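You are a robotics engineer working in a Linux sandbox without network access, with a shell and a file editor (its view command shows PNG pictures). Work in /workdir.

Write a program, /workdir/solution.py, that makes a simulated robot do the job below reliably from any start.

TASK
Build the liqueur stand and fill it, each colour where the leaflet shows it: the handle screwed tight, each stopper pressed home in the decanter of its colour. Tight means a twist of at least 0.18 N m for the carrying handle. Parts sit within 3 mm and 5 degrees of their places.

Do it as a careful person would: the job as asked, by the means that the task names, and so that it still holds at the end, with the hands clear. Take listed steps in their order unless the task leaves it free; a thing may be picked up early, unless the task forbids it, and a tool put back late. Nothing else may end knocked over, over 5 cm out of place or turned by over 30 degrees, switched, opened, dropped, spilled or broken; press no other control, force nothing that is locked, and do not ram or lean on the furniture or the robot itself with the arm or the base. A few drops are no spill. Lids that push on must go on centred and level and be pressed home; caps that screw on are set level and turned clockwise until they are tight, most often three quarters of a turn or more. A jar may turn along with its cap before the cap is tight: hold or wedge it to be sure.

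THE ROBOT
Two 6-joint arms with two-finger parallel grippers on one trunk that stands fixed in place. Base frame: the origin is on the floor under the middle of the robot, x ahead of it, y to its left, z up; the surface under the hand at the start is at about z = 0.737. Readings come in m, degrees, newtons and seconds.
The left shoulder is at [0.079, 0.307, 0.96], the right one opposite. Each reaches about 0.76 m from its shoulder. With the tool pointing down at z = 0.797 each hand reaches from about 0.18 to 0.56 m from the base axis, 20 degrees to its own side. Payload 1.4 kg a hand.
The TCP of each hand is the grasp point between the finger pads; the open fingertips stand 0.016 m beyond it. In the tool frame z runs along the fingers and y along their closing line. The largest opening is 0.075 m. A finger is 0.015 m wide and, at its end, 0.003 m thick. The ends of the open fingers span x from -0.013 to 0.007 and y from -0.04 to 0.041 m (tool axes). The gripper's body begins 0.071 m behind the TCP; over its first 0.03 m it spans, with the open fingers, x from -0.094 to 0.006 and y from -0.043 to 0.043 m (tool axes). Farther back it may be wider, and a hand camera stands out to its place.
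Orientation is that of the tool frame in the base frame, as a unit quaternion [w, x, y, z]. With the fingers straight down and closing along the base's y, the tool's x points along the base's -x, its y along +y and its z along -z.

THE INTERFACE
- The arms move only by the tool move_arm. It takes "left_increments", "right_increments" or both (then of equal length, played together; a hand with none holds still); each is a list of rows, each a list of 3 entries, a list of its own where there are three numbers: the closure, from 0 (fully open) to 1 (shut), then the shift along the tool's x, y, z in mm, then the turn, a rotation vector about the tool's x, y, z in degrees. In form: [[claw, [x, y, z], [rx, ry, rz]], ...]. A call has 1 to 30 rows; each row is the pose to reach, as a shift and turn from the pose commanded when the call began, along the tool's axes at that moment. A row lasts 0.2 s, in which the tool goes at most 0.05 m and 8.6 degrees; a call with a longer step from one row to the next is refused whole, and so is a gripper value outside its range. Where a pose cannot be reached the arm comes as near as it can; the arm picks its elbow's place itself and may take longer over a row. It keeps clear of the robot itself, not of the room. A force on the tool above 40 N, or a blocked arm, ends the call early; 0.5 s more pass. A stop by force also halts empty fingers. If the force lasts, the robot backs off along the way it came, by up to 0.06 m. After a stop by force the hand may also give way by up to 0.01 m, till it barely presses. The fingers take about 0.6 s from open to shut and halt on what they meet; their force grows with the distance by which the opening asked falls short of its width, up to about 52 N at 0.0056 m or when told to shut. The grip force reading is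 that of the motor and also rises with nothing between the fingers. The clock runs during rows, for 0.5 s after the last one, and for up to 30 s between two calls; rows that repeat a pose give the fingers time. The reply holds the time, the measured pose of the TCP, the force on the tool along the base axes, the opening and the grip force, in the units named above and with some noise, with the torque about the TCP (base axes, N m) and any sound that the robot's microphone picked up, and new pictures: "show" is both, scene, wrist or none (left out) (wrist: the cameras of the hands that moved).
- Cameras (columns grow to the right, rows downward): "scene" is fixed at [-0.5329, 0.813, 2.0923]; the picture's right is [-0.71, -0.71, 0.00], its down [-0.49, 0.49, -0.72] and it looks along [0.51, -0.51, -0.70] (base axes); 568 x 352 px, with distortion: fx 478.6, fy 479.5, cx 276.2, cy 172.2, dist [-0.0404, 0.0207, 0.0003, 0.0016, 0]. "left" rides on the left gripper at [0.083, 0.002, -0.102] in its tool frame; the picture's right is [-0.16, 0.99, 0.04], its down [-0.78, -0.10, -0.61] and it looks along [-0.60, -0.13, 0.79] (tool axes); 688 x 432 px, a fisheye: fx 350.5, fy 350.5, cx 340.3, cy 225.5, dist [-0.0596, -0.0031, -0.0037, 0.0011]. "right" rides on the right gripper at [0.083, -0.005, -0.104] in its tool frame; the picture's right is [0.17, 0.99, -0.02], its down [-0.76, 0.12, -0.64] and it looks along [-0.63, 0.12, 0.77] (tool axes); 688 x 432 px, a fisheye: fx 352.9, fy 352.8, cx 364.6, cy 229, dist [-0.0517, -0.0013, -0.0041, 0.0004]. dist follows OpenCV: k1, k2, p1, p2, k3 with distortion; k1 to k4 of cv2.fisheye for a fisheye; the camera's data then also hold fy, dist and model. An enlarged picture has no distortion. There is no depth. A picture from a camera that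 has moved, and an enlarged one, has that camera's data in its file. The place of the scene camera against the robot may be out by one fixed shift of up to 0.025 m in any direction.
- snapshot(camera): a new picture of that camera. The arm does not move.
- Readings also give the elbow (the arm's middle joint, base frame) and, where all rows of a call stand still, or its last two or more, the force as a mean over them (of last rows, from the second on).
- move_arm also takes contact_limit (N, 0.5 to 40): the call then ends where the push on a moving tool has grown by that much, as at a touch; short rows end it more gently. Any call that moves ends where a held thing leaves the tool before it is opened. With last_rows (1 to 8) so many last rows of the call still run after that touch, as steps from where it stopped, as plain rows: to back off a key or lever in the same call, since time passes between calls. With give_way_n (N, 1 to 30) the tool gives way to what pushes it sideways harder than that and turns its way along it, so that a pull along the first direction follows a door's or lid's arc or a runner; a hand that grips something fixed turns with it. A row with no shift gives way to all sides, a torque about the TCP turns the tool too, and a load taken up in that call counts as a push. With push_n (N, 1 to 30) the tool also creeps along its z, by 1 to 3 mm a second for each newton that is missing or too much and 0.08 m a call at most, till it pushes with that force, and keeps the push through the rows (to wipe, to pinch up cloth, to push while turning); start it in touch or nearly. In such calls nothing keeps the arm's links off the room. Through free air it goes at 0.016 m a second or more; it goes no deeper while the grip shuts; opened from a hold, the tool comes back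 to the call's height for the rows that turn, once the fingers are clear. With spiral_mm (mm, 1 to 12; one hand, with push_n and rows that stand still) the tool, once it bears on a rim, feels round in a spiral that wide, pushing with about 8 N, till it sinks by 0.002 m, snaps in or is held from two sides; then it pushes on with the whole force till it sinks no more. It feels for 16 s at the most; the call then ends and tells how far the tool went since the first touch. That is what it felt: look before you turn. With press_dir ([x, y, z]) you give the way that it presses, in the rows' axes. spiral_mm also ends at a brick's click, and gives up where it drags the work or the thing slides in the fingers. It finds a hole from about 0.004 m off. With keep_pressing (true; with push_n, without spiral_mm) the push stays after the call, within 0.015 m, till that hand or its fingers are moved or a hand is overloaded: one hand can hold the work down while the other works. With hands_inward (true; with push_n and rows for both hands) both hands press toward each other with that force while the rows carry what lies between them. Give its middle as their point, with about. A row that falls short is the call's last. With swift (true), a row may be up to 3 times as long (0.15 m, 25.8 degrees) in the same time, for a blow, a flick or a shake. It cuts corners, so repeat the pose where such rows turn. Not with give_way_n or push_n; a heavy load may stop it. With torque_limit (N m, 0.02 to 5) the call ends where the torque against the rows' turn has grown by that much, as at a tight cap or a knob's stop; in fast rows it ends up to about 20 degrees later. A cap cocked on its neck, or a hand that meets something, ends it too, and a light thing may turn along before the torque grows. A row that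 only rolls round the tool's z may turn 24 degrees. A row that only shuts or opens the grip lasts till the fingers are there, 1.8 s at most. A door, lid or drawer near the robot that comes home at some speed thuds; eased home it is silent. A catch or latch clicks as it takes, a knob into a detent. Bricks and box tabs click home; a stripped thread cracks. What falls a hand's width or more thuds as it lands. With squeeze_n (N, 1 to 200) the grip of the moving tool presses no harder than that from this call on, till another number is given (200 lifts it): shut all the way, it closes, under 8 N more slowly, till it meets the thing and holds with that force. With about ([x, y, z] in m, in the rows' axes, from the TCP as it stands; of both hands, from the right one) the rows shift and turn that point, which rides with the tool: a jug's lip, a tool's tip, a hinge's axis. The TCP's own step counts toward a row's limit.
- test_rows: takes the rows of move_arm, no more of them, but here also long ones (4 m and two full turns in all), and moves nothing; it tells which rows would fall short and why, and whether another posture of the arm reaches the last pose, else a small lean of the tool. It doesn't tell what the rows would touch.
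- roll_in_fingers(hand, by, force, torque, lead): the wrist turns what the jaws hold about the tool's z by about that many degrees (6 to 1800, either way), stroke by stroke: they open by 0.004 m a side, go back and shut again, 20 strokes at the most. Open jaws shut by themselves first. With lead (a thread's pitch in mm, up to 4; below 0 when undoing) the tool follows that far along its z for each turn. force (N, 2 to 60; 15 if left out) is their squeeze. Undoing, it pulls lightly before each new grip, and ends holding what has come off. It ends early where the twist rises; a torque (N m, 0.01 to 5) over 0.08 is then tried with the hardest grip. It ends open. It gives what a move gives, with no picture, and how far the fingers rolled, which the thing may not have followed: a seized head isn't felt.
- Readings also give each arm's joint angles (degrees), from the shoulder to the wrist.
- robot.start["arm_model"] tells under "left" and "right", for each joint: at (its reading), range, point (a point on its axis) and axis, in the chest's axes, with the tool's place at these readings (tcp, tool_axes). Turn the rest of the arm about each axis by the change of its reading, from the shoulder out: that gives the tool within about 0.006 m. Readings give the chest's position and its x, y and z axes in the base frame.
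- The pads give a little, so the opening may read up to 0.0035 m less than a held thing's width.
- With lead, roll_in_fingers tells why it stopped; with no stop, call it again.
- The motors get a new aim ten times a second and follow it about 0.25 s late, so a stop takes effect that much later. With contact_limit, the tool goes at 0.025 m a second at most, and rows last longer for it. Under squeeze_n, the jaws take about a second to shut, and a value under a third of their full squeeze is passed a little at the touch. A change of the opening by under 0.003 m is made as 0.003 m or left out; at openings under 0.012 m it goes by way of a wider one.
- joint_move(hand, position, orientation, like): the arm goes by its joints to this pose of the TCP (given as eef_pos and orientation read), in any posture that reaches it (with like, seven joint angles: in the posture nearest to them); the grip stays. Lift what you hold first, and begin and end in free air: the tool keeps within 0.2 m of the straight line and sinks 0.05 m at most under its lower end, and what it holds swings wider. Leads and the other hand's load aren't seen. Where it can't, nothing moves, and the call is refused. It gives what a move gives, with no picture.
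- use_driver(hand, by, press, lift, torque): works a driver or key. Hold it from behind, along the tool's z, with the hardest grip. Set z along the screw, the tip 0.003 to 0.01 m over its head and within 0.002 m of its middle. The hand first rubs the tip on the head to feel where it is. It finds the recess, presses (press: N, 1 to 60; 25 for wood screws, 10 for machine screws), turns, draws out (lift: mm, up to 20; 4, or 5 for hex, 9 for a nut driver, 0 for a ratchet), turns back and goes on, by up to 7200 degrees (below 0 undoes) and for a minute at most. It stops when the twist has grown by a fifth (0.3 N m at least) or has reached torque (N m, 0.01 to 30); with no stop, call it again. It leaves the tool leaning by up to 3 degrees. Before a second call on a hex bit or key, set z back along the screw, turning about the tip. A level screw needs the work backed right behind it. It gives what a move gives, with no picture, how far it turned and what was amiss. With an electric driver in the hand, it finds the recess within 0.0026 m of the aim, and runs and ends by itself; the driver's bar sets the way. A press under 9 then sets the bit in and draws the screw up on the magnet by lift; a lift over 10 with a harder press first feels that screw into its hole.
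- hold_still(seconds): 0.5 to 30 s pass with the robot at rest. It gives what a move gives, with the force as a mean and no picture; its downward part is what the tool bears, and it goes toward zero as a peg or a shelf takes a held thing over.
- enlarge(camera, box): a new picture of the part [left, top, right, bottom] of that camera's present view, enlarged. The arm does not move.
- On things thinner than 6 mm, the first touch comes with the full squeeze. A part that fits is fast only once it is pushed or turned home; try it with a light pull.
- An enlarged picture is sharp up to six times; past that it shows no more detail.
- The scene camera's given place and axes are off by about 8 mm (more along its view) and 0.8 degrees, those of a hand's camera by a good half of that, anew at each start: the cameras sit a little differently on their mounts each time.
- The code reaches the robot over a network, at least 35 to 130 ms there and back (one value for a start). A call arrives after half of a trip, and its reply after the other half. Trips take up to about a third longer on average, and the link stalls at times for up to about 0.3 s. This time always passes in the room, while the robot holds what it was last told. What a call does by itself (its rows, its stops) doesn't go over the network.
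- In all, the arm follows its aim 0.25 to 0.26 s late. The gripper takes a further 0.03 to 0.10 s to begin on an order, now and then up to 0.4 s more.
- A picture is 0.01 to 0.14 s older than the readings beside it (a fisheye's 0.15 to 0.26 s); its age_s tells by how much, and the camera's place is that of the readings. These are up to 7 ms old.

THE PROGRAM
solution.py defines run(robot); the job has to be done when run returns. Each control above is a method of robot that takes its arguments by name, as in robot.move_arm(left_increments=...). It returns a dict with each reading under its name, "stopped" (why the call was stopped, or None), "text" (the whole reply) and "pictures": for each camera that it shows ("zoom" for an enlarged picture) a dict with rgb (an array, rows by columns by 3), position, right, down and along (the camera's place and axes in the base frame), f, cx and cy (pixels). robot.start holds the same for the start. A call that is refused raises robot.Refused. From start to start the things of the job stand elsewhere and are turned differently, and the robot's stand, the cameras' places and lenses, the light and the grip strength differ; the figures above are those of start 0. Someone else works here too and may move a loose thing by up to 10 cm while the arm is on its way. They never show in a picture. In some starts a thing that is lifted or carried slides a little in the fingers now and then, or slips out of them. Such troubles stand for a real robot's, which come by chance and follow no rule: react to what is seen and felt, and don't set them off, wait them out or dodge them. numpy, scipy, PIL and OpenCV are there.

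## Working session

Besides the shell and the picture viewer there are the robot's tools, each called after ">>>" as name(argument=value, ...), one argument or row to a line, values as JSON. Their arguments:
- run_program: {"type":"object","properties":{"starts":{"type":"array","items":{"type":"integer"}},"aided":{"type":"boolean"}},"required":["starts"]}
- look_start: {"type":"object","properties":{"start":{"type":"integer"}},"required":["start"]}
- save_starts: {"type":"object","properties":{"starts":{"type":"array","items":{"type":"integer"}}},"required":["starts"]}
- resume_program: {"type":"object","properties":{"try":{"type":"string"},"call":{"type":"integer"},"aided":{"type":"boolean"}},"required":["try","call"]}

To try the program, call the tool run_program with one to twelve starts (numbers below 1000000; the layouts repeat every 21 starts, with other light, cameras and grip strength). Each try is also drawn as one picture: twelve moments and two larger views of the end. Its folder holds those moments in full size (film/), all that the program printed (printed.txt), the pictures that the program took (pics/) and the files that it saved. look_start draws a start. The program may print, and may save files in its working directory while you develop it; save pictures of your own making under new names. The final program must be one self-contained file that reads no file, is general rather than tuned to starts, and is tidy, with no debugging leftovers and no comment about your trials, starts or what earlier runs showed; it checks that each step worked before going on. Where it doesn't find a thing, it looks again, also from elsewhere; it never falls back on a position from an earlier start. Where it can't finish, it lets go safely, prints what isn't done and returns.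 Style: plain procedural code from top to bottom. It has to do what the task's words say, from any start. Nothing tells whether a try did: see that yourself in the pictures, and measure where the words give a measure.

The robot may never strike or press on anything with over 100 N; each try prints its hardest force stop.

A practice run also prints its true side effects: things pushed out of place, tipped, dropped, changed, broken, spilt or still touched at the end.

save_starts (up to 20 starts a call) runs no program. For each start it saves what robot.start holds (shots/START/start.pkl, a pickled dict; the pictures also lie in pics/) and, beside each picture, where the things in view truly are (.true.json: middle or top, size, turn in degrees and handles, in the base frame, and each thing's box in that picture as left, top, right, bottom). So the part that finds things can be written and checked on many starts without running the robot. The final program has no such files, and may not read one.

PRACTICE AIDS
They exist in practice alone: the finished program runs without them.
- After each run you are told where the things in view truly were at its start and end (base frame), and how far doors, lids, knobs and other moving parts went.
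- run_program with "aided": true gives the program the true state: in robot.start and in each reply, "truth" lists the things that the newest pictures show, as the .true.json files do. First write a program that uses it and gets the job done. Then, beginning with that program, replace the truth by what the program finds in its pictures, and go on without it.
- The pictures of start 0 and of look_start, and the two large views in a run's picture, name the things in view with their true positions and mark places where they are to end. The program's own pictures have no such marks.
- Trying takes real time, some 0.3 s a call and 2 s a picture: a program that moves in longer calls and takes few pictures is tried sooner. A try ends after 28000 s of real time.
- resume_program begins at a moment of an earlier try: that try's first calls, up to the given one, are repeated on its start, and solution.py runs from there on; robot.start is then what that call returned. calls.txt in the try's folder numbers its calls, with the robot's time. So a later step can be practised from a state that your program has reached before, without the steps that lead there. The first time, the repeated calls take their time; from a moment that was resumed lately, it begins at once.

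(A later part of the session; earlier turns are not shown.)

```bash
cd /workdir; cat src/10_head.py src/15_arm.py src/20_shapes.py
```

```text
"""Build the liqueur stand and fill it as its leaflet shows.

The hand cameras first calibrate both arms on the stand's base. Each part is then found by
matching its outline, measured again in the fingers, and led into its place by sight.
Poses are 4 x 4 matrices; lengths are in metres unless a name or a comment says otherwise.
"""
import itertools

import cv2
import numpy as np
from scipy.sparse.csgraph import dijkstra
from scipy.spatial.distance import cdist
from scipy.spatial.transform import Rotation

MM = 0.001
DEG = np.pi / 180
UP = np.array([0.0, 0.0, 1.0])
SIDE = {"left": 1, "right": -1}
OTHER = {"left": "right", "right": "left"}
TABLE_HEIGHT = 0.74

# What is known of the room and of each arm; run() fills both.
world = {}
arms = {}


# ---------------------------------------------------------------- poses

def unit(v):
    v = np.asarray(v, float)
    return v / np.maximum(np.linalg.norm(v, axis=-1, keepdims=True), 1e-12)


def length(v):
    return np.linalg.norm(v, axis=-1)


def turn(vector):
    """The rotation matrices of rotation vectors."""
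    angle = length(vector)[..., None, None]
    cross = np.cross(np.eye(3), unit(vector)[..., None, :])
    return np.eye(3) + np.sin(angle) * cross + (1 - np.cos(angle)) * cross @ cross


def turn_vector(matrix):
    return Rotation.from_matrix(np.array(matrix).reshape(-1, 3, 3)).as_rotvec().reshape(matrix.shape[:-1])


def about(axis, angle):
    """Rotations about the x, y or z axis (0, 1, 2), for one angle or an array of them."""
    angle = np.asarray(angle, float)
    out = np.zeros(angle.shape + (3, 3))
    i, j = (axis + 1) % 3, (axis + 2) % 3
    out[..., axis, axis] = 1
    out[..., i, i] = out[..., j, j] = np.cos(angle)
    out[..., j, i] = np.sin(angle)
    out[..., i, j] = -out[..., j, i]
    return out


def pose(position=(0, 0, 0), axes=np.eye(3)):
    position = np.asarray(position, float)
    out = np.zeros(np.broadcast_shapes(position.shape[:-1], axes.shape[:-2]) + (4, 4))
    out[..., :3, :3] = axes
    out[..., :3, 3] = position
    out[..., 3, 3] = 1
    return out


def rotate(axes, v):
    return (axes @ np.asarray(v, float)[..., None])[..., 0]


def inverse(T):
    axes = np.swapaxes(T[..., :3, :3], -1, -2)
    return pose(-rotate(axes, T[..., :3, 3]), axes)


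def nudge(x):
    """The pose made of a rotation vector and a shift."""
    return pose(x[..., 3:], turn(x[..., :3]))


def as_nudge(T):
    return np.concatenate([turn_vector(T[..., :3, :3]), T[..., :3, 3]], axis=-1)


def shifted(T, shift):
    return pose(T[..., :3, 3] + shift, T[..., :3, :3])


def to_world(T, points):
    return np.asarray(points) @ T[:3, :3].T + T[:3, 3]


def to_local(T, points):
    return (np.asarray(points) - T[:3, 3]) @ T[:3, :3]


def align(a, b):
    """The least rotation that takes direction a to direction b."""
    axis = np.cross(a, b)
    return turn(unit(axis) * np.arctan2(length(axis), np.dot(a, b)))


def between(A, B, share):
    share = np.asarray(share, float)[..., None]
    spin = turn_vector(A[:3, :3].T @ B[:3, :3])
    return pose(A[:3, 3] + share * (B[:3, 3] - A[:3, 3]), A[:3, :3] @ turn(share * spin))


def yaw_of(T):
    return np.arctan2(T[..., 1, 0], T[..., 0, 0])


def wrap(angle, period=2 * np.pi):
    return (angle + period / 2) % period - period / 2


# ---------------------------------------------------------------- kinematics of the arms
# Joints: shoulder yaw, shoulder pitch, elbow, wrist pitch, wrist yaw, roll.

LINKS = np.array([[0, 0, 0], [0.02, 0, 0], [0, 0, 0.264], [0.245, 0, 0.06], [0.074, 0, 0], [0, 0, 0]])
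JOINT_AXES = (2, 1, 1, 1, 2, 0)
JOINT_RANGE = DEG * np.array([[-100, -50, -64, -87, -78, -117], [100, 110, 84, 87, 78, 117]])
LINK_WEIGHTS = [(0, (0, 0, 0)), (14, (0, 0, 0.13)), (10, (0.12, 0, 0.03)),
                (4.4, (0.04, 0, 0)), (4, (0.02, 0, 0)), (6, (0.08, 0, 0))]
FLANGE = pose((0.1663, 0, -0.044), about(1, np.pi / 2))
SHOULDER = {hand: pose((0.06, 0.3 * side, 0.96)) for hand, side in SIDE.items()}
JOINT_STIFFNESS = np.array([290, 290, 290, 13, 13, 13])
TIP = 0.016
WIDEST = 0.075

# How an arm differs from its readings. Rows: the joints' zeros, their sag per N m, their play,
# the shoulder's pose and the camera's pose.
USUAL_ERRORS = np.array([[0] * 6, DEG * np.array([0, 0.03, 0.03, 0.3, 0.3, 0]),
                         DEG * np.array([0.1, 0, 0, 0.12, 0.12, 0.03]), [0, -0.012, 0, 0, 0, 0], [0] * 6])
ERROR_SPREAD = np.array([DEG * np.array([1.2, 1.2, 1.2, 3, 2, 2]), DEG * np.array([0, 0.04, 0.05, 0.2, 0.2, 0]),
                         DEG * np.array([0.04, 0, 0, 0.05, 0.05, 0.03]),
                         [0.004, 0.006, 0, 0.0015, 0.0015, 0.002], [0.006] * 3 + [0.004, 0.003, 0.006]])


def link_frames(q):
    """The frames of the six links and of the tool, as seen from the shoulder."""
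    frames = [np.eye(4)]
    for j in range(6):
        frames.append(frames[-1] @ pose(LINKS[j], about(JOINT_AXES[j], q[..., j])))
    return frames[1:] + [frames[-1] @ FLANGE]


def solve_joints(T):
    """Joint angles for tool poses as seen from the shoulder; out of reach, the elbow is straight."""
    wrist = T @ inverse(FLANGE)
    x, y, z = np.moveaxis(wrist[..., :3, 3], -1, 0)
    yaw = np.arctan2(y, x)
    axes = about(2, -yaw) @ wrist[..., :3, :3]
    pitch = np.arctan2(-axes[..., 2, 0], axes[..., 0, 0])
    out, up = np.hypot(x, y) - LINKS[1, 0] - LINKS[4, 0] * np.cos(pitch), z + LINKS[4, 0] * np.sin(pitch)
    upper, fore = length(LINKS[2:4])
    bend = np.arccos(np.clip((out ** 2 + up ** 2 - upper ** 2 - fore ** 2) / (2 * upper * fore), -1, 1))
    shoulder = np.arctan2(out, up) - np.arctan2(fore * np.sin(bend), upper + fore * np.cos(bend))
    elbow = bend - np.arctan2(LINKS[3, 0], LINKS[3, 2])
    return np.stack([yaw, shoulder, elbow, pitch - shoulder - elbow, np.arcsin(np.clip(axes[..., 1, 0], -1, 1)),
                     np.arctan2(-axes[..., 1, 2], axes[..., 1, 1])], axis=-1)


def leeway(q):
    """The angle left before a joint reaches the end of its range, or the wrist gets too near the shoulder's axis."""
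    pitches = np.cumsum(q[..., 1:4], axis=-1)
    out = (LINKS[2:5, 0] * np.cos(pitches) + LINKS[2:5, 2] * np.sin(pitches)).sum(-1)
    return np.minimum(np.minimum(q - JOINT_RANGE[0], JOINT_RANGE[1] - q).min(-1), (out - 0.09) * 3)


def sag(errors, q, drift):
    """How far the links hang from their motors; unloaded joints trail their last motion."""
    frames = link_frames(q)
    load, moment, weight = np.zeros(q.shape), 0, 0
    for j in range(5, 0, -1):
        origin, axis = frames[j][..., :3, 3], frames[j][..., :3, JOINT_AXES[j]]
        moment = moment + LINK_WEIGHTS[j][0] * (origin + rotate(frames[j][..., :3, :3], LINK_WEIGHTS[j][1]))
        weight += LINK_WEIGHTS[j][0]
        lever = moment - weight * origin
        load[..., j] = lever[..., 0] * axis[..., 1] - lever[..., 1] * axis[..., 0]
    loaded = np.tanh(load / 0.1)
    return errors[..., 1, :] * load + errors[..., 2, :] * (loaded - drift * (1 - np.abs(loaded)))


def true_frames(hand, errors, q, drift=0.0):
    q = q + errors[..., 0, :]
    root = SHOULDER[hand] @ nudge(errors[..., 3, :])
    return [root @ frame for frame in link_frames(q + sag(errors, q, drift))]


def tool_at(hand, q):
    return true_frames(hand, arms[hand]["errors"], q)[-1]


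def tool_pose(hand):
    arm = arms[hand]
    return true_frames(hand, arm["errors"], arm["q"], arm["drift"])[-1]


def camera_mount(hand):
    return arms[hand]["mount"] @ nudge(arms[hand]["errors"][4])


def joints_for(hand, T, drift=0.0):
    """The joint readings at which the tool truly has pose T."""
    errors = arms[hand]["errors"]
    q = solve_joints(inverse(SHOULDER[hand] @ nudge(errors[3])) @ T)
    return q - sag(errors, q, drift) - errors[0]


def pushing_down(q, force):
    """The posture to aim at so that the tool, held up in posture q, pushes straight down with that force."""
    frames = link_frames(q)
    moments = [np.cross(frames[-1][..., :3, 3] - frame[..., :3, 3], -UP * force) * frame[..., :3, axis]
               for frame, axis in zip(frames, JOINT_AXES)]
    return q + np.stack(moments, axis=-2).sum(-1) / JOINT_STIFFNESS


# ---------------------------------------------------------------- shapes of the things
# All in mm for a set of nominal size; world["scale"] is measured on the base.

# Turned parts: (height, radius) from the foot up, and which of these corners are eight-sided.
PROFILE = {
    "pillar": [(0, 2.5), (2.2, 4), (12, 4), (12, 8.5), (15, 8.5), (17, 6.5), (21, 7.5), (30, 7.5), (34, 6.5),
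               (36, 8.5), (39, 8.5), (39, 3), (44, 3), (48, 1)],
    "glass": [(0, 12.5), (3, 15), (52, 15), (56, 15), (56, 12.8)],
    "decanter": [(0, 23), (4, 26), (48, 26), (52.3, 26), (70, 26), (82, 22), (91.3, 12.1), (93, 11.3),
                 (114, 11.3), (114, 11.9), (118, 11.9), (118, 8.9)],
    "stopper": [(0, 5.5), (3, 6.9), (15, 7.3), (15, 12.5), (29, 12.5), (38, 7), (38, 4.9), (40, 3.9)],
    "handle": [(0, 16), (4.8, 16), (5.7, 15.3), (5.7, 9), (15.7, 9), (22, 5), (60, 6), (85, 5), (90, 8),
               (95, 16), (113, 16), (119, 9)],
    "post": [(22.3, 9), (49.6, 9), (49.6, 4), (65.2, 4), (66.8, 2.9)],
    "rest": [(0, 106), (22.5, 106)],
}
EIGHT_SIDED = {"stopper": (3, 4, 5), "handle": (8, 9, 10, 11)}
GILT_BORDERS = {"glass": (2,), "decanter": (2, 3)}

# Slabs: half length, half width, thickness; and their holes: x, y, radius.
SLAB = {"base": (121.8, 86.8, 22.3), "plate": (115, 81, 5), "rack": (139, 25, 24), "tipped rack": (139, 12, 50)}
CORNERS = [(x, y) for x in (-103, 103) for y in (-68, 68)]
BACK_ROW = [(-58, 56), (0, 56), (58, 56)]
FRONT_ROW = [(-58, -56), (0, -56), (58, -56)]
MIDDLE_ROW = [(-55, 0), (55, 0)]
HOLES = {
    "base": [(x, y, 4.35) for x, y in CORNERS],
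    "plate": ([(x, y, 4.0) for x, y in CORNERS] + [(0, 0, 4.8)]
              + [(x, y, 16) for x, y in BACK_ROW + FRONT_ROW] + [(x, y, 27) for x, y in MIDDLE_ROW]),
    "rack": [(x, 0, 7.9) for x in (-114, -62.5)] + [(x, 0, 4.7) for x in (-17, 26.5, 70, 113.5)],
}
GILT_RING = 2.0

# The leaflet leans back from its lower edge. On it, in metres: its corners, and the plan of the stand.
SHEET = pose(axes=about(0, 60 * DEG))
SHEET_CORNERS = np.array([(-0.215, 0.003, 0), (0.215, 0.003, 0), (0.215, 0.313, 0), (-0.215, 0.313, 0)])
PLAN = SHEET @ pose((0.103, 0.051, 0))
PLAN_SCALE = 0.397 * MM


def sized(mm):
    return np.asarray(mm, float) * MM * world["scale"]


def height_of(kind):
    return float(sized(PROFILE[kind][-1][0] if kind in PROFILE else SLAB[kind][2]))


def radius_of(kind):
    return float(sized(max(r for _, r in PROFILE[kind])))


def middle_of(thing):
    return to_world(thing["T"], np.mean(bounds(thing), axis=0))


def upright(thing):
    return thing["T"][2, 2] > 0.7


def bounds(thing):
    kind = thing["kind"]
    if kind in PROFILE:
        r = radius_of(kind)
        return np.array([[-r, -r, 0], [r, r, height_of(kind)]])
    if kind in SLAB:
        a, b, c = sized(SLAB[kind])
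        return np.array([[-a, -b, 0], [a, b, height_of("post") if kind == "base" else c]])
    if kind == "leaflet":
        return 1.08 * to_world(SHEET, SHEET_CORNERS[::2])
    if kind == "fingers":
        return np.array([[-0.097, -0.066, -0.09], [0.007, 0.066, TIP]])
    return np.asarray(thing["box"], float)


def corners_of(thing):
    return to_world(thing["T"], list(itertools.product(*bounds(thing).T)))


def box_distance(points, low, high):
    out = np.maximum(low - points, points - high)
    return length(np.maximum(out, 0)) + np.minimum(out.max(-1), 0)


def turned_distance(kind, points):
    profile = sized(PROFILE[kind])
    r, z = np.hypot(points[..., 0], points[..., 1]), points[..., 2]
    if kind in EIGHT_SIDED:
        z0, z1 = profile[[EIGHT_SIDED[kind][0], EIGHT_SIDED[kind][-1]], 0]
        flat = np.cos(wrap(np.arctan2(points[..., 1], points[..., 0]) - np.pi / 8, np.pi / 4)) / np.cos(np.pi / 8)
        r = np.where((z > z0) & (z < z1), r * flat, r)
    chain = np.vstack([[profile[0, 0], 0], profile, [profile[-1, 0], 0]])
    step = np.diff(chain, axis=0)
    dz, dr = z[..., None] - chain[:-1, 0], r[..., None] - chain[:-1, 1]
    along = np.clip((dz * step[:, 0] + dr * step[:, 1]) / ((step ** 2).sum(1) + 1e-15), 0, 1)
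    gap = np.sqrt(((dz - along * step[:, 0]) ** 2 + (dr - along * step[:, 1]) ** 2).min(-1))
    heights = profile[:, 0] + 1e-9 * np.arange(len(profile))
    return np.where(r < np.interp(z, heights, profile[:, 1], left=-1, right=-1), -gap, gap)


def finger_distance(points, opening):
    """Both fingers and their cross bar, in the tool frame."""
    x, y, z = points[..., 0], np.abs(points[..., 1]) - opening / 2, points[..., 2]
    slant = np.minimum((-0.019 + z - x) * 0.707, (0.005 + z - 0.55 * x) * 0.876)
    thick = np.maximum(0.0044 - 0.17 * z, 0.001 - 0.42 * z)
    finger = np.maximum.reduce([x - 0.007, z - 0.014, slant, -y, (y - thick) * 0.95, -0.097 - x, -0.07 - z])
    bar = box_distance(points, np.array([-0.097, -0.045, -0.09]), np.array([0.007, 0.045, -0.055]))
    return np.minimum(finger, bar)


def distance(thing, points):
    """Signed distance from a thing's surface, of points given in its own frame."""
    kind = thing["kind"]
    if kind in PROFILE:
        return turned_distance(kind, points)
    if kind == "fingers":
        return finger_distance(points, thing["opening"])
    if kind == "leaflet":
        return np.maximum(box_distance(points, *bounds(thing)), points @ SHEET[:3, 2])
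    if kind not in SLAB:
        return box_distance(points, *bounds(thing))
    a, b, c = sized(SLAB[kind])
    gap = box_distance(points, np.array([-a, -b, 0]), np.array([a, b, c]))
    if kind == "base":
        return np.minimum(gap, turned_distance("post", points))
    for x, y, r in sized(HOLES.get(kind, [])).reshape(-1, 3):
        gap = np.maximum(gap, r - np.hypot(points[..., 0] - x, points[..., 1] - y))
    return gap


def hides(thing, eye, points, margin):
    """Which points the thing, grown by margin, hides from the eye (all in the thing's frame)."""
    low, high = bounds(thing) + [[-abs(margin)], [abs(margin)]]
    ray = eye - points
    ray[np.abs(ray) < 1e-9] = 1e-9
    a, b = (low - points) / ray, (high - points) / ray
    enter, leave = np.maximum(np.minimum(a, b).max(1), 0), np.minimum(np.maximum(a, b).min(1), 1)
    hidden = enter < leave
    if hidden.any():
        share = enter[hidden, None] + (leave - enter)[hidden, None] * np.linspace(0.05, 1, 22) ** 1.5
        samples = points[hidden, None] + ray[hidden, None] * share[..., None]
        hidden[hidden] = (distance(thing, samples) < margin).any(1)
    return hidden


def line_points(a, b, step):
    a, b = np.asarray(a, float), np.asarray(b, float)
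    count = int(length(b - a) / step + 0.7)
    share = (np.arange(count)[:, None] + 0.5) / max(count, 1)
    return np.hstack([a + share * (b - a), np.tile(unit(b - a), (count, 1))])


def ring_points(x, y, z, r, step, eight_sided=False):
    count = 8 * max(1, int(2 * np.pi * r / step / 8 + 0.7))
    angle = (np.arange(count) + 0.5) * 2 * np.pi / count
    normal = angle - wrap(angle - np.pi / 8, np.pi / 4) if eight_sided else angle
    reach = r * np.cos(np.pi / 8) / np.cos(angle - normal) if eight_sided else r
    return np.stack([x + reach * np.cos(angle), y + reach * np.sin(angle), z + 0 * angle,
                     -np.sin(normal), np.cos(normal), 0 * angle], axis=1)


def turned_outline(kind, eye, step):
    profile = sized(PROFILE[kind])
    eight = EIGHT_SIDED.get(kind, ())
    chain = np.vstack([[profile[0, 0], 0], profile, [profile[-1, 0], 0]])
    normals = unit(np.diff(chain, axis=0)) * [1, -1]
    far, bearing = np.hypot(eye[0], eye[1]), np.arctan2(eye[1], eye[0])
    parts = []
    for i, (z, r) in enumerate(profile):
        ring = ring_points(0, 0, z, r, step, i in eight)
        outward = ring[:, 4] * eye[0] - ring[:, 3] * eye[1] - r
        below, above = (nr * outward + nz * (eye[2] - z) > 0 for nr, nz in normals[i:i + 2])
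        marked = normals[i] @ normals[i + 1] < 0.72 or i in GILT_BORDERS.get(kind, ()) or i == len(profile) - 1
        parts.append(ring[below | above if marked else below != above])
        nr, nz = normals[i + 1]
        if i + 1 == len(profile) or nr < 0.05:
            continue
        cosine = (r - nz * (eye[2] - z) / nr) / max(far, 1e-9)
        angles = bearing + np.arccos(cosine) * np.array([1, -1]) if abs(cosine) < 1 else np.zeros(0)
        if i in eight and i + 1 in eight:
            angles = np.arange(8) * np.pi / 4 if nr > 0.99 else angles - wrap(angles, np.pi / 4)
        for angle in angles:
            parts.append(line_points(*[(q * np.cos(angle), q * np.sin(angle), h) for h, q in profile[i:i + 2]], step))
    return parts


def slab_outline(kind, eye, step, pixel):
    a, b, c = sized(SLAB[kind])
    face = c if eye[2] > c / 2 else 0.0
    corners = np.array([[a, b, face], [-a, b, face], [-a, -b, face], [a, -b, face]])
    parts = []
    for p, q in zip(corners, np.roll(corners, -1, axis=0)):
        outward = np.cross(unit(q - p), UP)
        side_width = c * (unit(eye - (p + q) / 2) @ outward)
        # A side that shows only as a sliver puts two edges too close together to tell apart.
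        if not 0 < side_width < 5 * pixel:
            parts.append(line_points(p, q, 2 * step))
        if side_width > 0 and kind.endswith("rack"):
            parts.append(line_points(p - UP * face, q - UP * face, 2 * step))
    for x, y, r in HOLES.get(kind, []):
        radii = [r + GILT_RING, r][:1 + (GILT_RING * MM > 5 * pixel)] if r > 10 and face else [r]
        parts += [ring_points(*sized([x, y]), face, radius, step * (1.5 if r > 10 else 0.4)) for radius in sized(radii)]
    return parts + (turned_outline("post", eye, step * 0.6) if kind == "base" else [])


def finger_outline(step):
    """The outer edges of the fully open fingers."""
    chain = np.array([(-5, -0.4, 13.6), (7, -0.3, 13.4), (7, 2.1, 13.6), (7, 7, -13.5), (7, 14.6, -31)]) * MM + [0, WIDEST / 2, 0]
    return [line_points(a * [1, side, 1], b * [1, side, 1], step) for a, b in zip(chain, chain[1:]) for side in (1, -1)]


def on_plan(spots):
    """Where spots of the stand are drawn, in the leaflet's frame."""
    return to_world(PLAN, np.asarray(spots, float) @ np.eye(2, 3) * PLAN_SCALE)


def leaflet_outline(step):
    plan = on_plan(np.array([(-1, -1), (1, -1), (1, 1), (-1, 1)]) * SLAB["base"][:2])
    return [line_points(a, b, gap) for corners, gap in ((to_world(SHEET, SHEET_CORNERS), 3 * step), (plan, 0.7 * step))
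            for a, b in zip(corners, np.roll(corners, 1, axis=0))]


def outline(kind, eye, step, pixel=0.0):
    """Points and directions along the edges that a thing shows to an eye, in its own frame."""
    if kind in ("fingers", "leaflet"):
        return np.hsplit(np.vstack(finger_outline(step / 2) if kind == "fingers" else leaflet_outline(step)), 2)
    edges = np.vstack(turned_outline(kind, eye, step) if kind in PROFILE else slab_outline(kind, eye, step, pixel))
    return np.hsplit(edges[~hides({"kind": kind}, eye, edges[:, :3], -0.08 * MM)], 2)
```

```bash
cd /workdir; cat src/30_fit.py src/32_calibrate.py src/34_clear.py src/40_move.py
```

```text
# ---------------------------------------------------------------- fitting shapes to pictures

def project(view, points):
    """Pixels of points given in the camera's frame."""
    return view["f"] * points[..., :2] / np.maximum(points[..., 2:], 1e-3) + view["centre"]


def in_picture(view, pixels, border=3):
    return ((pixels > border) & (pixels < np.array(view["rgb"].shape[1::-1]) - 1 - border)).all(-1)


def sample(image, pixels):
    pixels = np.asarray(pixels, np.float32)
    flat = pixels.reshape(-1, pixels.shape[-2], 2)
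    values = cv2.remap(image, flat, None, cv2.INTER_LINEAR, borderMode=cv2.BORDER_REPLICATE)
    return values.reshape(pixels.shape[:-1] + image.shape[2:])


def contrast(view, blur):
    """Brightness and two colour differences, weighted so that a change of colour counts most."""
    if blur not in view["cache"]:
        mix = np.array([[0.2, 0.2, 0.2], [1.0, -1.0, 0.0], [0.5, 0.5, -1.0]], np.float32)
        view["cache"][blur] = cv2.GaussianBlur(cv2.transform(view["rgb"].astype(np.float32), mix), (0, 0), blur)
    return view["cache"][blur]


def unhidden(view, points, skip=None):
    """Which points (camera frame) are hidden neither by the fingers nor by another known thing."""
    free = np.ones(len(points), bool)
    for thing in view["fingers"] + world["things"]:
        if thing is not skip and thing["T"] is not None and not thing.get("rough"):
            local = inverse(thing["T"]) @ view["T"]
            margin = 0.8 * MM if thing["kind"] == "fingers" or thing["kind"] in PROFILE else -MM
            free[free] = ~hides(thing, local[:3, 3], to_world(local, points[free]), margin)
    return free


def seen_outline(view, thing, X, spacing):
    """The edge points of a thing at pose X in the camera's frame that this picture can show."""
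    eye = inverse(X)[:3, 3]
    pixel = max(to_world(X, np.mean(bounds(thing), axis=0))[2], 0.08) / view["f"]
    points, along = outline(thing["kind"], eye, min(spacing * pixel, 5 * MM), pixel)
    placed = to_world(X, points)
    keep = in_picture(view, project(view, placed), 5) & (placed[:, 2] > 0.02)
    keep[keep] = unhidden(view, placed[keep], thing)
    return points[keep], along[keep]


def pixels_and_normals(view, X, points, along):
    pixels = project(view, to_world(X, points))
    tangent = unit(project(view, to_world(X, points + 1e-4 * along)) - pixels)
    return pixels, tangent[:, ::-1] * [1, -1]


def edge_profiles(view, pixels, normals, reach):
    """Edge strength across each outline point; edges that run another way count less."""
    blur = 0.8 if reach < 5 else 1.4 if reach < 14 else 2.5
    image = contrast(view, blur)
    offsets = np.linspace(-1.2, 1.2, 25) * reach
    tangent = normals[:, None, ::-1] * [1, -1] * blur
    across = normals[:, None] * blur * 0.7
    middle = pixels[:, None] + normals[:, None] * offsets[:, None]
    a, b, c, d = (sample(image, middle + i * across + j * tangent) for i in (1, -1) for j in (1, -1))
    return offsets, np.maximum(length(a + b - c - d) - 0.7 * length(a - b + c - d), 0)


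def nearest_edges(view, pixels, normals, reach):
    """For each outline point: how far off its edge lies, and how clear that edge is (0 to 1)."""
    offsets, strength = edge_profiles(view, pixels, normals, reach)
    before, here, after = strength[:, :-2], strength[:, 1:-1], strength[:, 2:]
    merit = np.sqrt(here) * (here >= before) * (here > after) * np.exp(-0.5 * (offsets[1:-1] / reach / 0.8) ** 2)
    best = np.arange(len(pixels)), merit.argmax(1)
    a, b, c = before[best], here[best], after[best]
    fine = np.clip(0.5 * (a - c) / np.minimum(a - 2 * b + c, -1e-6), -0.5, 0.5)
    return offsets[1:-1][best[1]] + fine * (offsets[1] - offsets[0]), (merit[best] > 0) * b ** 2 / (b ** 2 + 50)


def edge_map(view, shrink):
    """How clearly an edge of each of eight directions passes each pixel of the shrunk picture."""
    key = ("edges", shrink)
    if key not in view["cache"]:
        image = cv2.resize(contrast(view, 0.8), None, fx=1 / shrink, fy=1 / shrink, interpolation=cv2.INTER_AREA)
        gx, gy = cv2.Sobel(image, -1, 1, 0, scale=0.25), cv2.Sobel(image, -1, 0, 1, scale=0.25)
        total = np.ones((1, 3), np.float32)
        xx, xy, yy = (cv2.transform(g, total) for g in (gx * gx, gx * gy, gy * gy))
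        layers = []
        for angle in np.arange(8) * np.pi / 4:
            match = np.maximum(((xx - yy) * float(np.cos(angle)) + xy * float(2 * np.sin(angle))) / (xx + yy + 60), 0)
            layers.append((255 * cv2.GaussianBlur(match * match, (0, 0), 0.7)).astype(np.uint8))
        view["cache"][key] = np.array(layers)
    return view["cache"][key]


def edge_support(view, pixels, normals, shrink):
    layers = edge_map(view, shrink)
    layer = np.rint(np.arctan2(normals[..., 1], normals[..., 0]) * 8 / np.pi).astype(int) % 8
    cell = np.clip(((pixels + 0.5) / shrink).astype(np.int32), 0, np.array(layers.shape[:0:-1]) - 1)
    return layers[layer, cell[..., 1], cell[..., 0]] / np.float32(255)


def slide_outline(view, thing, X, doubt, ways):
    """Shift the thing along two ways (camera frame), within doubt, to where its outline fits best."""
    points, along = seen_outline(view, thing, X, 9)
    if len(points) < 12:
        return X
    normals = pixels_and_normals(view, X, points, along)[1]
    points = to_world(X, points)
    pixel = points[:, 2].mean() / view["f"]
    shrink = 1 if doubt < 10 * pixel else 2 if doubt < 30 * pixel else 4
    steps = np.linspace(-doubt, doubt, 2 * int(doubt / pixel / shrink) + 3)
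    shifts = np.array(list(itertools.product(steps, steps))) @ ways.T
    score = edge_support(view, project(view, points + shifts[:, None]), normals, shrink).mean(1)
    return shifted(X, shifts[np.argmax(score * (1 - 0.12 * (length(shifts) / doubt) ** 2))])


def fit(view, thing, spread, doubt=0.0, reaches=(9, 5, 3, 2, 2), axes=np.eye(3)):
    """Fit a thing's outline to one picture, starting from where it is thought to be.

    spread is how far its turn (degrees) and place (mm) may be out, along the axes and about its
    middle. Returns its pose in the camera's frame, the share of its outline that was matched,
    and the information that the picture holds on that pose; None where too little of it shows.
    """
    centre = pose(np.mean(bounds(thing), axis=0))
    start = inverse(view["T"]) @ thing["T"]
    stiffness = np.kron(np.eye(2), thing["T"][:3, :3].T @ axes) / (np.asarray(spread) * np.repeat([DEG, MM], 3))
    stiffness = stiffness @ stiffness.T
    shifts = view["T"][:3, :3].T @ axes * spread[3:] / max(spread[3:])
    most_visible = np.linalg.svd(np.cross(unit((start @ centre)[:3, 3]), shifts.T))[0][:, :2]
    X = slide_outline(view, thing, start, doubt, shifts @ most_visible) if doubt else start
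    for reach in reaches:
        points, along = seen_outline(view, thing, X, 7)
        if len(points) < 12:
            return None
        pixels, normals = pixels_and_normals(view, X, points, along)
        offset, clear = nearest_edges(view, pixels, normals, reach)
        found = pixels + normals * offset[:, None]
        # Neighbouring edge points err together, so many of them count as few.
        worth = min(1.0, 40 / len(points)) / 0.4 ** 2
        for _ in range(3):
            placed = to_world(X, points)
            miss = ((found - project(view, placed)) * normals).sum(1)
            slope = np.column_stack([normals, -(normals * placed[:, :2]).sum(1) / placed[:, 2]])
            slope = (slope * view["f"] / placed[:, 2:]) @ X[:3, :3]
            J = np.hstack([np.cross(points - centre[:3, 3], slope), slope])
            weight = worth * clear / (1 + (miss / (0.15 + 0.3 * reach)) ** 2) ** 1.5
            info = J.T @ (J * weight[:, None])
            pull = as_nudge(inverse(X @ centre) @ start @ centre)
            step = np.linalg.solve(info + stiffness, J.T @ (weight * miss) + stiffness @ pull)
            X = X @ centre @ nudge(step) @ inverse(centre)
    tolerance = max(1.0, 0.15 * MM * view["f"] / placed[:, 2].mean())
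    return {"X": X, "T": view["T"] @ X, "match": float(np.mean(clear * (np.abs(miss) < tolerance))),
            "info": info, "centre": centre, "count": len(points)}


# ---------------------------------------------------------------- learning the arms' errors

def note_sighting(view, thing, found):
    """Keep where a picture showed the base or the plate, with the weight that it deserves."""
    X = found["X"] @ found["centre"]
    back = inverse(X)
    carry = np.block([[back[:3, :3], np.zeros((3, 3))], [np.cross(back[:3, 3], back[:3, :3].T).T, back[:3, :3]]])
    shake = carry * np.repeat([0.05 * DEG, 0.25 * MM], 3)
    doubt = np.linalg.inv(found["info"] + np.eye(6)) + shake @ shake.T
    world["sightings"].append({"hand": view["hand"], "q": view["q"], "drift": view["drift"], "thing": thing, "X": X,
                               "scale": world["scale"], "weight": np.linalg.inv(np.linalg.cholesky(doubt))})


def adjust_arms():
    """Find the arms' errors, the set's size and the poses that explain all sightings best."""
    sightings = world["sightings"]
    things = {s["thing"]["kind"]: s["thing"] for s in sightings}
    size = USUAL_ERRORS.size

    def unpack(x):
        errors = {hand: USUAL_ERRORS + x[:, i * size:(i + 1) * size].reshape(-1, 5, 6) * ERROR_SPREAD
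                  for i, hand in enumerate(SIDE)}
        scale = 1 + 0.05 * x[:, -1]
        places = x[:, 2 * size:-1].reshape(len(x), -1, 4) * 0.1
        return errors, scale, {kind: pose(t["T"][:3, 3] + places[:, i, :3], about(2, yaw_of(t["T"]) + places[:, i, 3]))
                               for i, (kind, t) in enumerate(things.items())}

    def misses(x):
        errors, scale, poses = unpack(x)
        out = []
        for s in sightings:
            hand = s["hand"]
            camera = true_frames(hand, errors[hand], s["q"], s["drift"])[-1] @ arms[hand]["mount"] @ nudge(errors[hand][:, 4])
            centre = pose(np.mean(bounds(s["thing"]), axis=0) * scale[:, None] / world["scale"])
            seen = pose(s["X"][:3, 3] * scale[:, None] / s["scale"], s["X"][:3, :3])
            out.append(as_nudge(inverse(camera @ seen) @ poses[s["thing"]["kind"]] @ centre) @ s["weight"].T)
        for hand, arm in arms.items():
            if "fingers" in arm:
                miss = as_nudge(arm["mount"] @ nudge(errors[hand][:, 4]) @ arm["fingers"])
                out.append(miss / [1, 1, 1, MM, 0.25 * MM, MM])
        return np.stack(out, axis=1)

    x = np.concatenate([((arms[hand]["errors"] - USUAL_ERRORS) / np.maximum(ERROR_SPREAD, 1e-9)).ravel() for hand in SIDE]
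                       + [np.zeros(4 * len(things)), [(world["scale"] - 1) / 0.05]])
    for tolerance in (1e4, 1e4, 20, 6, 4, 4):
        values = misses(x + 1e-5 * np.eye(len(x) + 1, len(x), -1))
        trust = (1 + (length(values[0]) / tolerance) ** 2)[:, None] ** -0.5
        J = ((values[1:] - values[0]) * trust / 1e-5).reshape(len(x), -1)
        x = x - np.linalg.solve(J @ J.T + np.eye(len(x)), J @ (values[0] * trust).ravel() + x)
    errors, scale, poses = unpack(x[None])
    for hand in SIDE:
        arms[hand]["errors"] = errors[hand][0]
    for kind, thing in things.items():
        thing["T"] = poses[kind][0]
    world["scale"], world["table"] = float(scale[0]), float(poses["base"][0, 2, 3])
    return length(values[0])[:len(sightings)]


# ---------------------------------------------------------------- keeping clear of things
# The arm is a set of balls: x, y, z and radius, in mm.

FINGER_BALLS = np.array([(x, r, z, r) for z, r, far, count in (
    (13.5, 1.5, -6, 4), (10, 1.8, -10, 4), (5, 2.2, -15, 4), (-1, 2.6, -21, 4), (-8, 3.3, -28, 4),
    (-16, 4.3, -36, 4), (-26, 6.2, -46, 4), (-37, 8.5, -58, 4), (-49, 11, -84, 5))
    for x in np.linspace(far + r, 7 - r, count)])
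BODY_BALLS = np.array(
    [(x, y, -73, 22) for x in (-79, -56, -33, -10) for y in (-29, 0, 29)]
    + [(-44, 0, z, 35) for z in (-105, -130, -155, -180)] + [(-84, 0, -100, 20)]
    + [(x, 0, -125, 16) for x in (0, 20, 40, 60)])
CAMERA_BALLS = np.array([(x, 0, -18, 16) for x in (-5, 5)])
LINK_BALLS = {1: [(0, 0, z, 48) for z in (190, 264)], 2: [(x, 0, 60, 43) for x in (50, 100, 150, 200, 245)],
              3: [(35, 0, 35, 38), (74, 0, 50, 40), (74, 0, 85, 40)]}
TRUNK = {"kind": "trunk", "T": pose(), "box": [(-0.3, -0.38, 0), (0.13, 0.38, 0.99)], "rough": True}
ROOMY = 0.04


def placed_balls(T, balls):
    centres = balls[..., :3] @ np.swapaxes(T[..., :3, :3], -1, -2) + T[..., None, :3, 3]
    return np.concatenate([centres, np.broadcast_to(balls[..., 3:], centres.shape[:-1] + (1,))], axis=-1)


def hand_balls(hand, opening):
    camera = placed_balls(camera_mount(hand), CAMERA_BALLS * MM)
    balls = np.vstack([FINGER_BALLS * MM, FINGER_BALLS * MM * [1, -1, 1, 1], BODY_BALLS * MM, camera])
    slide = np.sign(balls * [0, 1, 0, 0]) * (np.arange(len(balls)) < 2 * len(FINGER_BALLS))[:, None]
    return balls + slide * np.asarray(opening)[..., None, None] / 2


def thing_balls(kind):
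    if kind in SLAB:
        a, b, c = sized(SLAB[kind])
        return np.array([(x, y, c / 2, c / 2) for x in np.linspace(-a, a, 11) for y in np.linspace(-b, b, 8)])
    profile = sized(PROFILE[kind])
    profile = np.vstack([profile, (profile[1:] + profile[:-1])[np.diff(profile[:, 0]) > 0.02] / 2])
    return np.array([(r * np.cos(a), r * np.sin(a), z, 0) for z, r in profile for a in np.arange(8) * np.pi / 4])


def arm_balls(hand, q, opening, loaded=True):
    frames = true_frames(hand, arms[hand]["errors"], q)
    parts = [placed_balls(frames[-1], hand_balls(hand, opening))]
    parts += [placed_balls(frames[j], np.array(balls) * MM) for j, balls in LINK_BALLS.items()]
    held = arms[hand]["held"]
    if loaded and held:
        parts.append(placed_balls(frames[-1] @ held["in hand"], thing_balls(held["kind"])))
    return np.concatenate(parts, axis=-2)


def obstacles(*without):
    return [TRUNK] + [t for t in world["things"] if t["T"] is not None and not any(t is w for w in without)]


def clearance(balls, things, most=ROOMY):
    """The least gap between each set of balls and the things, up to most."""
    flat = balls.reshape(-1, 4)
    gaps = np.full(len(flat), most)
    lows, highs = (np.ascontiguousarray(flat[:, :3].T + way * (flat[:, 3] + most)) for way in (-1, 1))
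    for thing in things:
        corners = corners_of(thing)
        near = np.flatnonzero(((lows < corners.max(0)[:, None]) & (highs > corners.min(0)[:, None])).all(0))
        if len(near):
            gaps[near] = np.minimum(gaps[near], distance(thing, to_local(thing["T"], flat[near, :3])) - flat[near, 3])
    return gaps.reshape(balls.shape[:-1]).min(-1)


def over_table(balls):
    return (balls[..., 2] - balls[..., 3]).min(-1) - world["table"]


def room_around(hand, q):
    """The gap between the arm with its load and everything else, for postures q."""
    arm, other = arms[hand], OTHER[hand]
    balls = arm_balls(hand, q, max(arm["width"], arm["opening"]))
    gap = np.minimum(clearance(balls, obstacles(arm["held"])), over_table(balls))
    theirs = arm_balls(other, arms[other]["q"], WIDEST, loaded=False)
    theirs = theirs[(theirs[:, 3] > 0.025) | (np.arange(len(theirs)) % 6 == 0)]
    apart = cdist(balls[..., :3].reshape(-1, 3), theirs[:, :3]) - theirs[:, 3]
    return np.minimum(gap, (apart.min(1).reshape(balls.shape[:-1]) - balls[..., 3]).min(-1) - 0.04)


def effort(step):
    """About how many metres the hand's farthest part goes in a change of posture."""
    return length(step * [0.6, 0.45, 0.35, 0.28, 0.22, 0.14])


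def tightness(hand, a, b):
    """The least gap on the way from posture a to b, and how far the hand goes close to things."""
    count = int(effort(b - a) / 0.012) + 2
    gaps = room_around(hand, np.linspace(a, b, count))
    return gaps.min(), 0.012 * ((1 - gaps / ROOMY) ** 2).sum()


def route(hand, goal):
    """Postures that lead clear of everything to the goal, or None."""
    start, chance = arms[hand]["q"], world["chance"]
    ends = np.array([start, goal])
    needed = min(0.014, room_around(hand, ends).min() - 2 * MM)
    tools = tool_at(hand, ends)
    inward = unit((SHOULDER[hand][:3, 3] - tools[:, :3, 3]) * [1, 1, 0])
    nodes = np.vstack([ends] + [joints_for(hand, shifted(tools, UP * up + inward * back - tools[:, :3, 2] * out))
                                for up, back, out in ((0.04, 0, 0), (0.09, 0.01, 0), (0.15, 0.04, 0),
                                                      (0.06, 0.06, 0), (0.02, 0, 0.06), (0.17, 0.13, 0))])
    nodes = nodes[(leeway(nodes) > -6 * DEG * (nodes[:, 2] < JOINT_RANGE[0, 2])) | (np.arange(len(nodes)) < 2)]
    tested = {}
    for _ in range(4):
        costs = effort(nodes[:, None] - nodes) + 0.06
        for _ in range(60):
            for pair, cost in tested.items():
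                costs[pair] = costs[pair[::-1]] = cost
            total, before = dijkstra(costs, indices=0, return_predecessors=True)
            if total[1] > 100:
                break
            path = [1]
            while path[0]:
                path.insert(0, before[path[0]])
            fresh = [pair for pair in zip(path, path[1:]) if pair not in tested]
            if not fresh:
                return nodes[path[1:]]
            for pair in fresh:
                least, close = tightness(hand, *nodes[list(pair)])
                tested[pair] = costs[pair] + 6 * close if least > needed else 1e3
        extra = ends[chance.integers(2, size=300)] + chance.normal(size=(300, 6)) * chance.uniform(0.1, 0.6, (300, 1))
        extra = extra[leeway(extra) > 0]
        nodes = np.vstack([nodes, extra[room_around(hand, extra) > 0.03][:14]])
    return None


# ---------------------------------------------------------------- moving and looking

def read_pose(reply, hand):
    w, x, y, z = reply[hand + "_orientation"]
    return pose(reply[hand + "_eef_pos"], Rotation.from_quat([x, y, z, w]).as_matrix())


def picture_pose(picture):
    return pose(picture["position"], turn(turn_vector(np.column_stack([picture[k] for k in ("right", "down", "along")]))))


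def take_readings(reply):
    world["snaps"] = world.get("snaps", 0) + ("snap" in reply.get("text", ""))
    for hand, arm in arms.items():
        arm["read"] = read_pose(reply, hand)
        q = solve_joints(inverse(SHOULDER[hand]) @ arm["read"])
        arm["drift"] = np.clip(arm["drift"] + (q - arm["q"]) / (0.1 * DEG), -1, 1)
        arm.update(q=q, width=reply[hand + "_gripper_width"], force=np.array(reply[hand + "_wrist_force"]),
                   torque=np.array(reply[hand + "_torque"]))
        if arm["held"]:
            arm["held"]["T"] = tool_pose(hand) @ arm["held"]["in hand"]


def wake_up(robot):
    world.clear()
    world.update(robot=robot, scale=1.0, table=TABLE_HEIGHT, things=[], sightings=[], views=[], templates={},
                 chance=np.random.default_rng(0))
    for hand in SIDE:
        lens = robot.start["pictures"][hand]
        arms[hand] = {"errors": USUAL_ERRORS, "lens": lens, "mount": inverse(read_pose(robot.start, hand)) @ picture_pose(lens),
                      "q": np.zeros(6), "drift": np.zeros(6), "opening": WIDEST, "held": None}
    take_readings(robot.start)
    for arm in arms.values():
        arm["aim"] = arm["q"]


def play(hand, postures, openings=None, **options):
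    """Run through postures, a row each. Returns why the arm was stopped, or None."""
    arm, robot = arms[hand], world["robot"]
    openings = np.broadcast_to(arm["opening"] if openings is None else openings, len(postures))
    for first in range(0, len(postures), 30):
        aims, widths = np.array(postures[first:first + 30]), openings[first:first + 30]
        steps = as_nudge(inverse(link_frames(arm["aim"])[-1]) @ link_frames(aims)[-1])
        rows = [[float(np.clip(1 - width / WIDEST, 0, 1)), (step[3:] / MM).tolist(), (step[:3] / DEG).tolist()]
                for step, width in zip(steps, widths)]
        reply = robot.move_arm(**{hand + "_increments": rows}, **options)
        take_readings(reply)
        arm.update(aim=arm["q"] if reply["stopped"] else aims[-1], opening=float(widths[-1]))
        if reply["stopped"]:
            return reply["stopped"]
    return None


def paced(postures, pace):
    """Pick rows from a finely divided way, so that the tool starts and ends gently."""
    tools = link_frames(postures)[-1]
    steps = as_nudge(inverse(tools[:-1]) @ tools[1:])
    rows = np.append(0, np.cumsum(np.maximum(length(steps[:, 3:]) / 0.046, length(steps[:, :3]) / (8 * DEG)) + 1e-9))
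    count = int(rows[-1] / pace + 2.3)
    speed = np.minimum(np.minimum(np.arange(count) + 1, count - np.arange(count)) / 2.2, 1)
    marks = np.cumsum(speed) / speed.sum() * rows[-1]
    return np.column_stack([np.interp(np.append(marks, rows[-1]), rows, joint) for joint in postures.T])


def travel(hand, goal):
    """Take the arm round all things to a posture. Tells whether it got there."""
    for _ in range(2):
        postures = route(hand, goal)
        if postures is None:
            return False
        trim(hand)
        if not any(play(hand, paced(np.linspace(arms[hand]["aim"], q, 60), 1.0)) for q in postures):
            return True
        if arms[hand]["held"] and not still_holds(hand):
            return False
    return False


def glide(hand, T, pace=0.4, **options):
    """Move the tool straight to pose T. Returns why it was stopped, or None."""
    postures = joints_for(hand, between(tool_at(hand, arms[hand]["aim"]), T, np.linspace(0, 1, 30)), arms[hand]["drift"])
    return play(hand, paced(postures, pace), **options)


def trim(hand):
    """In free air: allow from now on for most of what the arm is off its aim."""
    arms[hand]["aim"] = 0.35 * arms[hand]["aim"] + 0.65 * arms[hand]["q"]


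def settle(hand, T, tolerance=0.5 * MM, point=(0, 0, 0), rounds=5):
    """Glide to T and make up for friction until a point of the tool is within tolerance. False if blocked."""
    for done in range(rounds + 1):
        miss = inverse(T) @ tool_pose(hand)
        off = length(to_world(miss, point) - point)
        if done > 1 and off > 6 * MM:
            return False
        if done == rounds or (off < tolerance and length(turn_vector(miss[:3, :3])) < DEG):
            return True
        trim(hand)
        if glide(hand, T):
            return False


def set_fingers(hand, opening, rows=1, **options):
    arm = arms[hand]
    return play(hand, [arm["aim"]] * rows, np.linspace(arm["width"], opening, rows + 1)[1:], **options)


def still_holds(hand):
    return arms[hand]["width"] > 3 * MM


def look(hand, points, margin=0.01, widest=1.0):
    """An enlarged picture of the surroundings of some points, or None if they are out of view."""
    arm, lens = arms[hand], arms[hand]["lens"]
    around = np.reshape(points, (-1, 1, 3)) + margin * np.vstack([np.eye(3), -np.eye(3)])
    local = to_local(tool_pose(hand) @ camera_mount(hand), around.reshape(-1, 3))
    angle = np.minimum(np.arctan2(length(local[:, :2]), local[:, 2]), widest)
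    radius = lens["f"] * angle * np.polyval([*lens["dist"][::-1], 1], angle ** 2)
    pixels = unit(local[:, :2]) * radius[:, None] + [lens["cx"], lens["cy"]]
    middle, half = (pixels.max(0) + pixels.min(0)) / 2, np.maximum(np.ptp(pixels, axis=0) / 2, 55)
    box = np.clip([middle - half, middle + half], 0, lens["rgb"].shape[1::-1]).astype(int)
    if np.ptp(box, axis=0).min() < 30:
        return None
    picture = world["robot"].enlarge(camera=hand, box=box.ravel().tolist())["pictures"]["zoom"]
    q = solve_joints(inverse(SHOULDER[hand]) @ picture_pose(picture) @ inverse(arm["mount"]))
    return place_view({"rgb": picture["rgb"], "f": picture["f"], "centre": np.array([picture["cx"], picture["cy"]]),
                       "hand": hand, "q": q, "drift": arm["drift"], "width": arm["width"], "cache": {}})


def place_view(view):
    """Work out where camera and fingers were for a picture, by what is now known of the arm."""
    tool = true_frames(view["hand"], arms[view["hand"]]["errors"], view["q"], view["drift"])[-1]
    view.update(T=tool @ camera_mount(view["hand"]), fingers=[{"kind": "fingers", "T": tool, "opening": view["width"]}])
    return view


def look_at(hand, thing, margin=0.01, widest=1.0):
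    return look(hand, corners_of(thing), margin, widest)


def viewpoints(hand, point, radius, count=50000):
    """Random postures whose camera shows a ball round the point beside the fingers; and the cameras' places."""
    q = world["chance"].uniform(JOINT_RANGE[0] + 5 * DEG, JOINT_RANGE[1] - 5 * DEG, (count, 6))
    x, y, _ = to_local(SHOULDER[hand], point)
    q[:, 0] = np.arctan2(y, x) + q[:, 0] * 0.5
    q[:, 1] = world["chance"].uniform(0, 115 * DEG, count) - q[:, 2] - q[:, 3]
    q = q[leeway(q) > 5 * DEG]
    tool = tool_at(hand, q)
    eye = camera_mount(hand)[:3, 3]
    sight = rotate(np.swapaxes(tool[:, :3, :3], 1, 2), point - tool[:, :3, 3]) - eye
    size = np.arctan2(radius, length(sight))
    shows = ((np.abs(np.arctan2(-sight[:, 0], sight[:, 2]) - 17 * DEG) < np.maximum(14 * DEG - size, 4 * DEG))
             & (np.abs(np.arcsin(unit(sight)[:, 1])) < np.maximum(34 * DEG - size, 10 * DEG)))
    q, tool = q[shows], tool[shows]
    free = room_around(hand, q) > 0.025
    return q[free], tool[free, :3, 3] + tool[free, :3, :3] @ eye


def park(hand):
    """Fold the arm away on its own side."""
    goal = DEG * np.array([38 * SIDE[hand], -22, 8, 72, 0, 0])
    return effort(goal - arms[hand]["q"]) < 0.05 or travel(hand, goal)
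```

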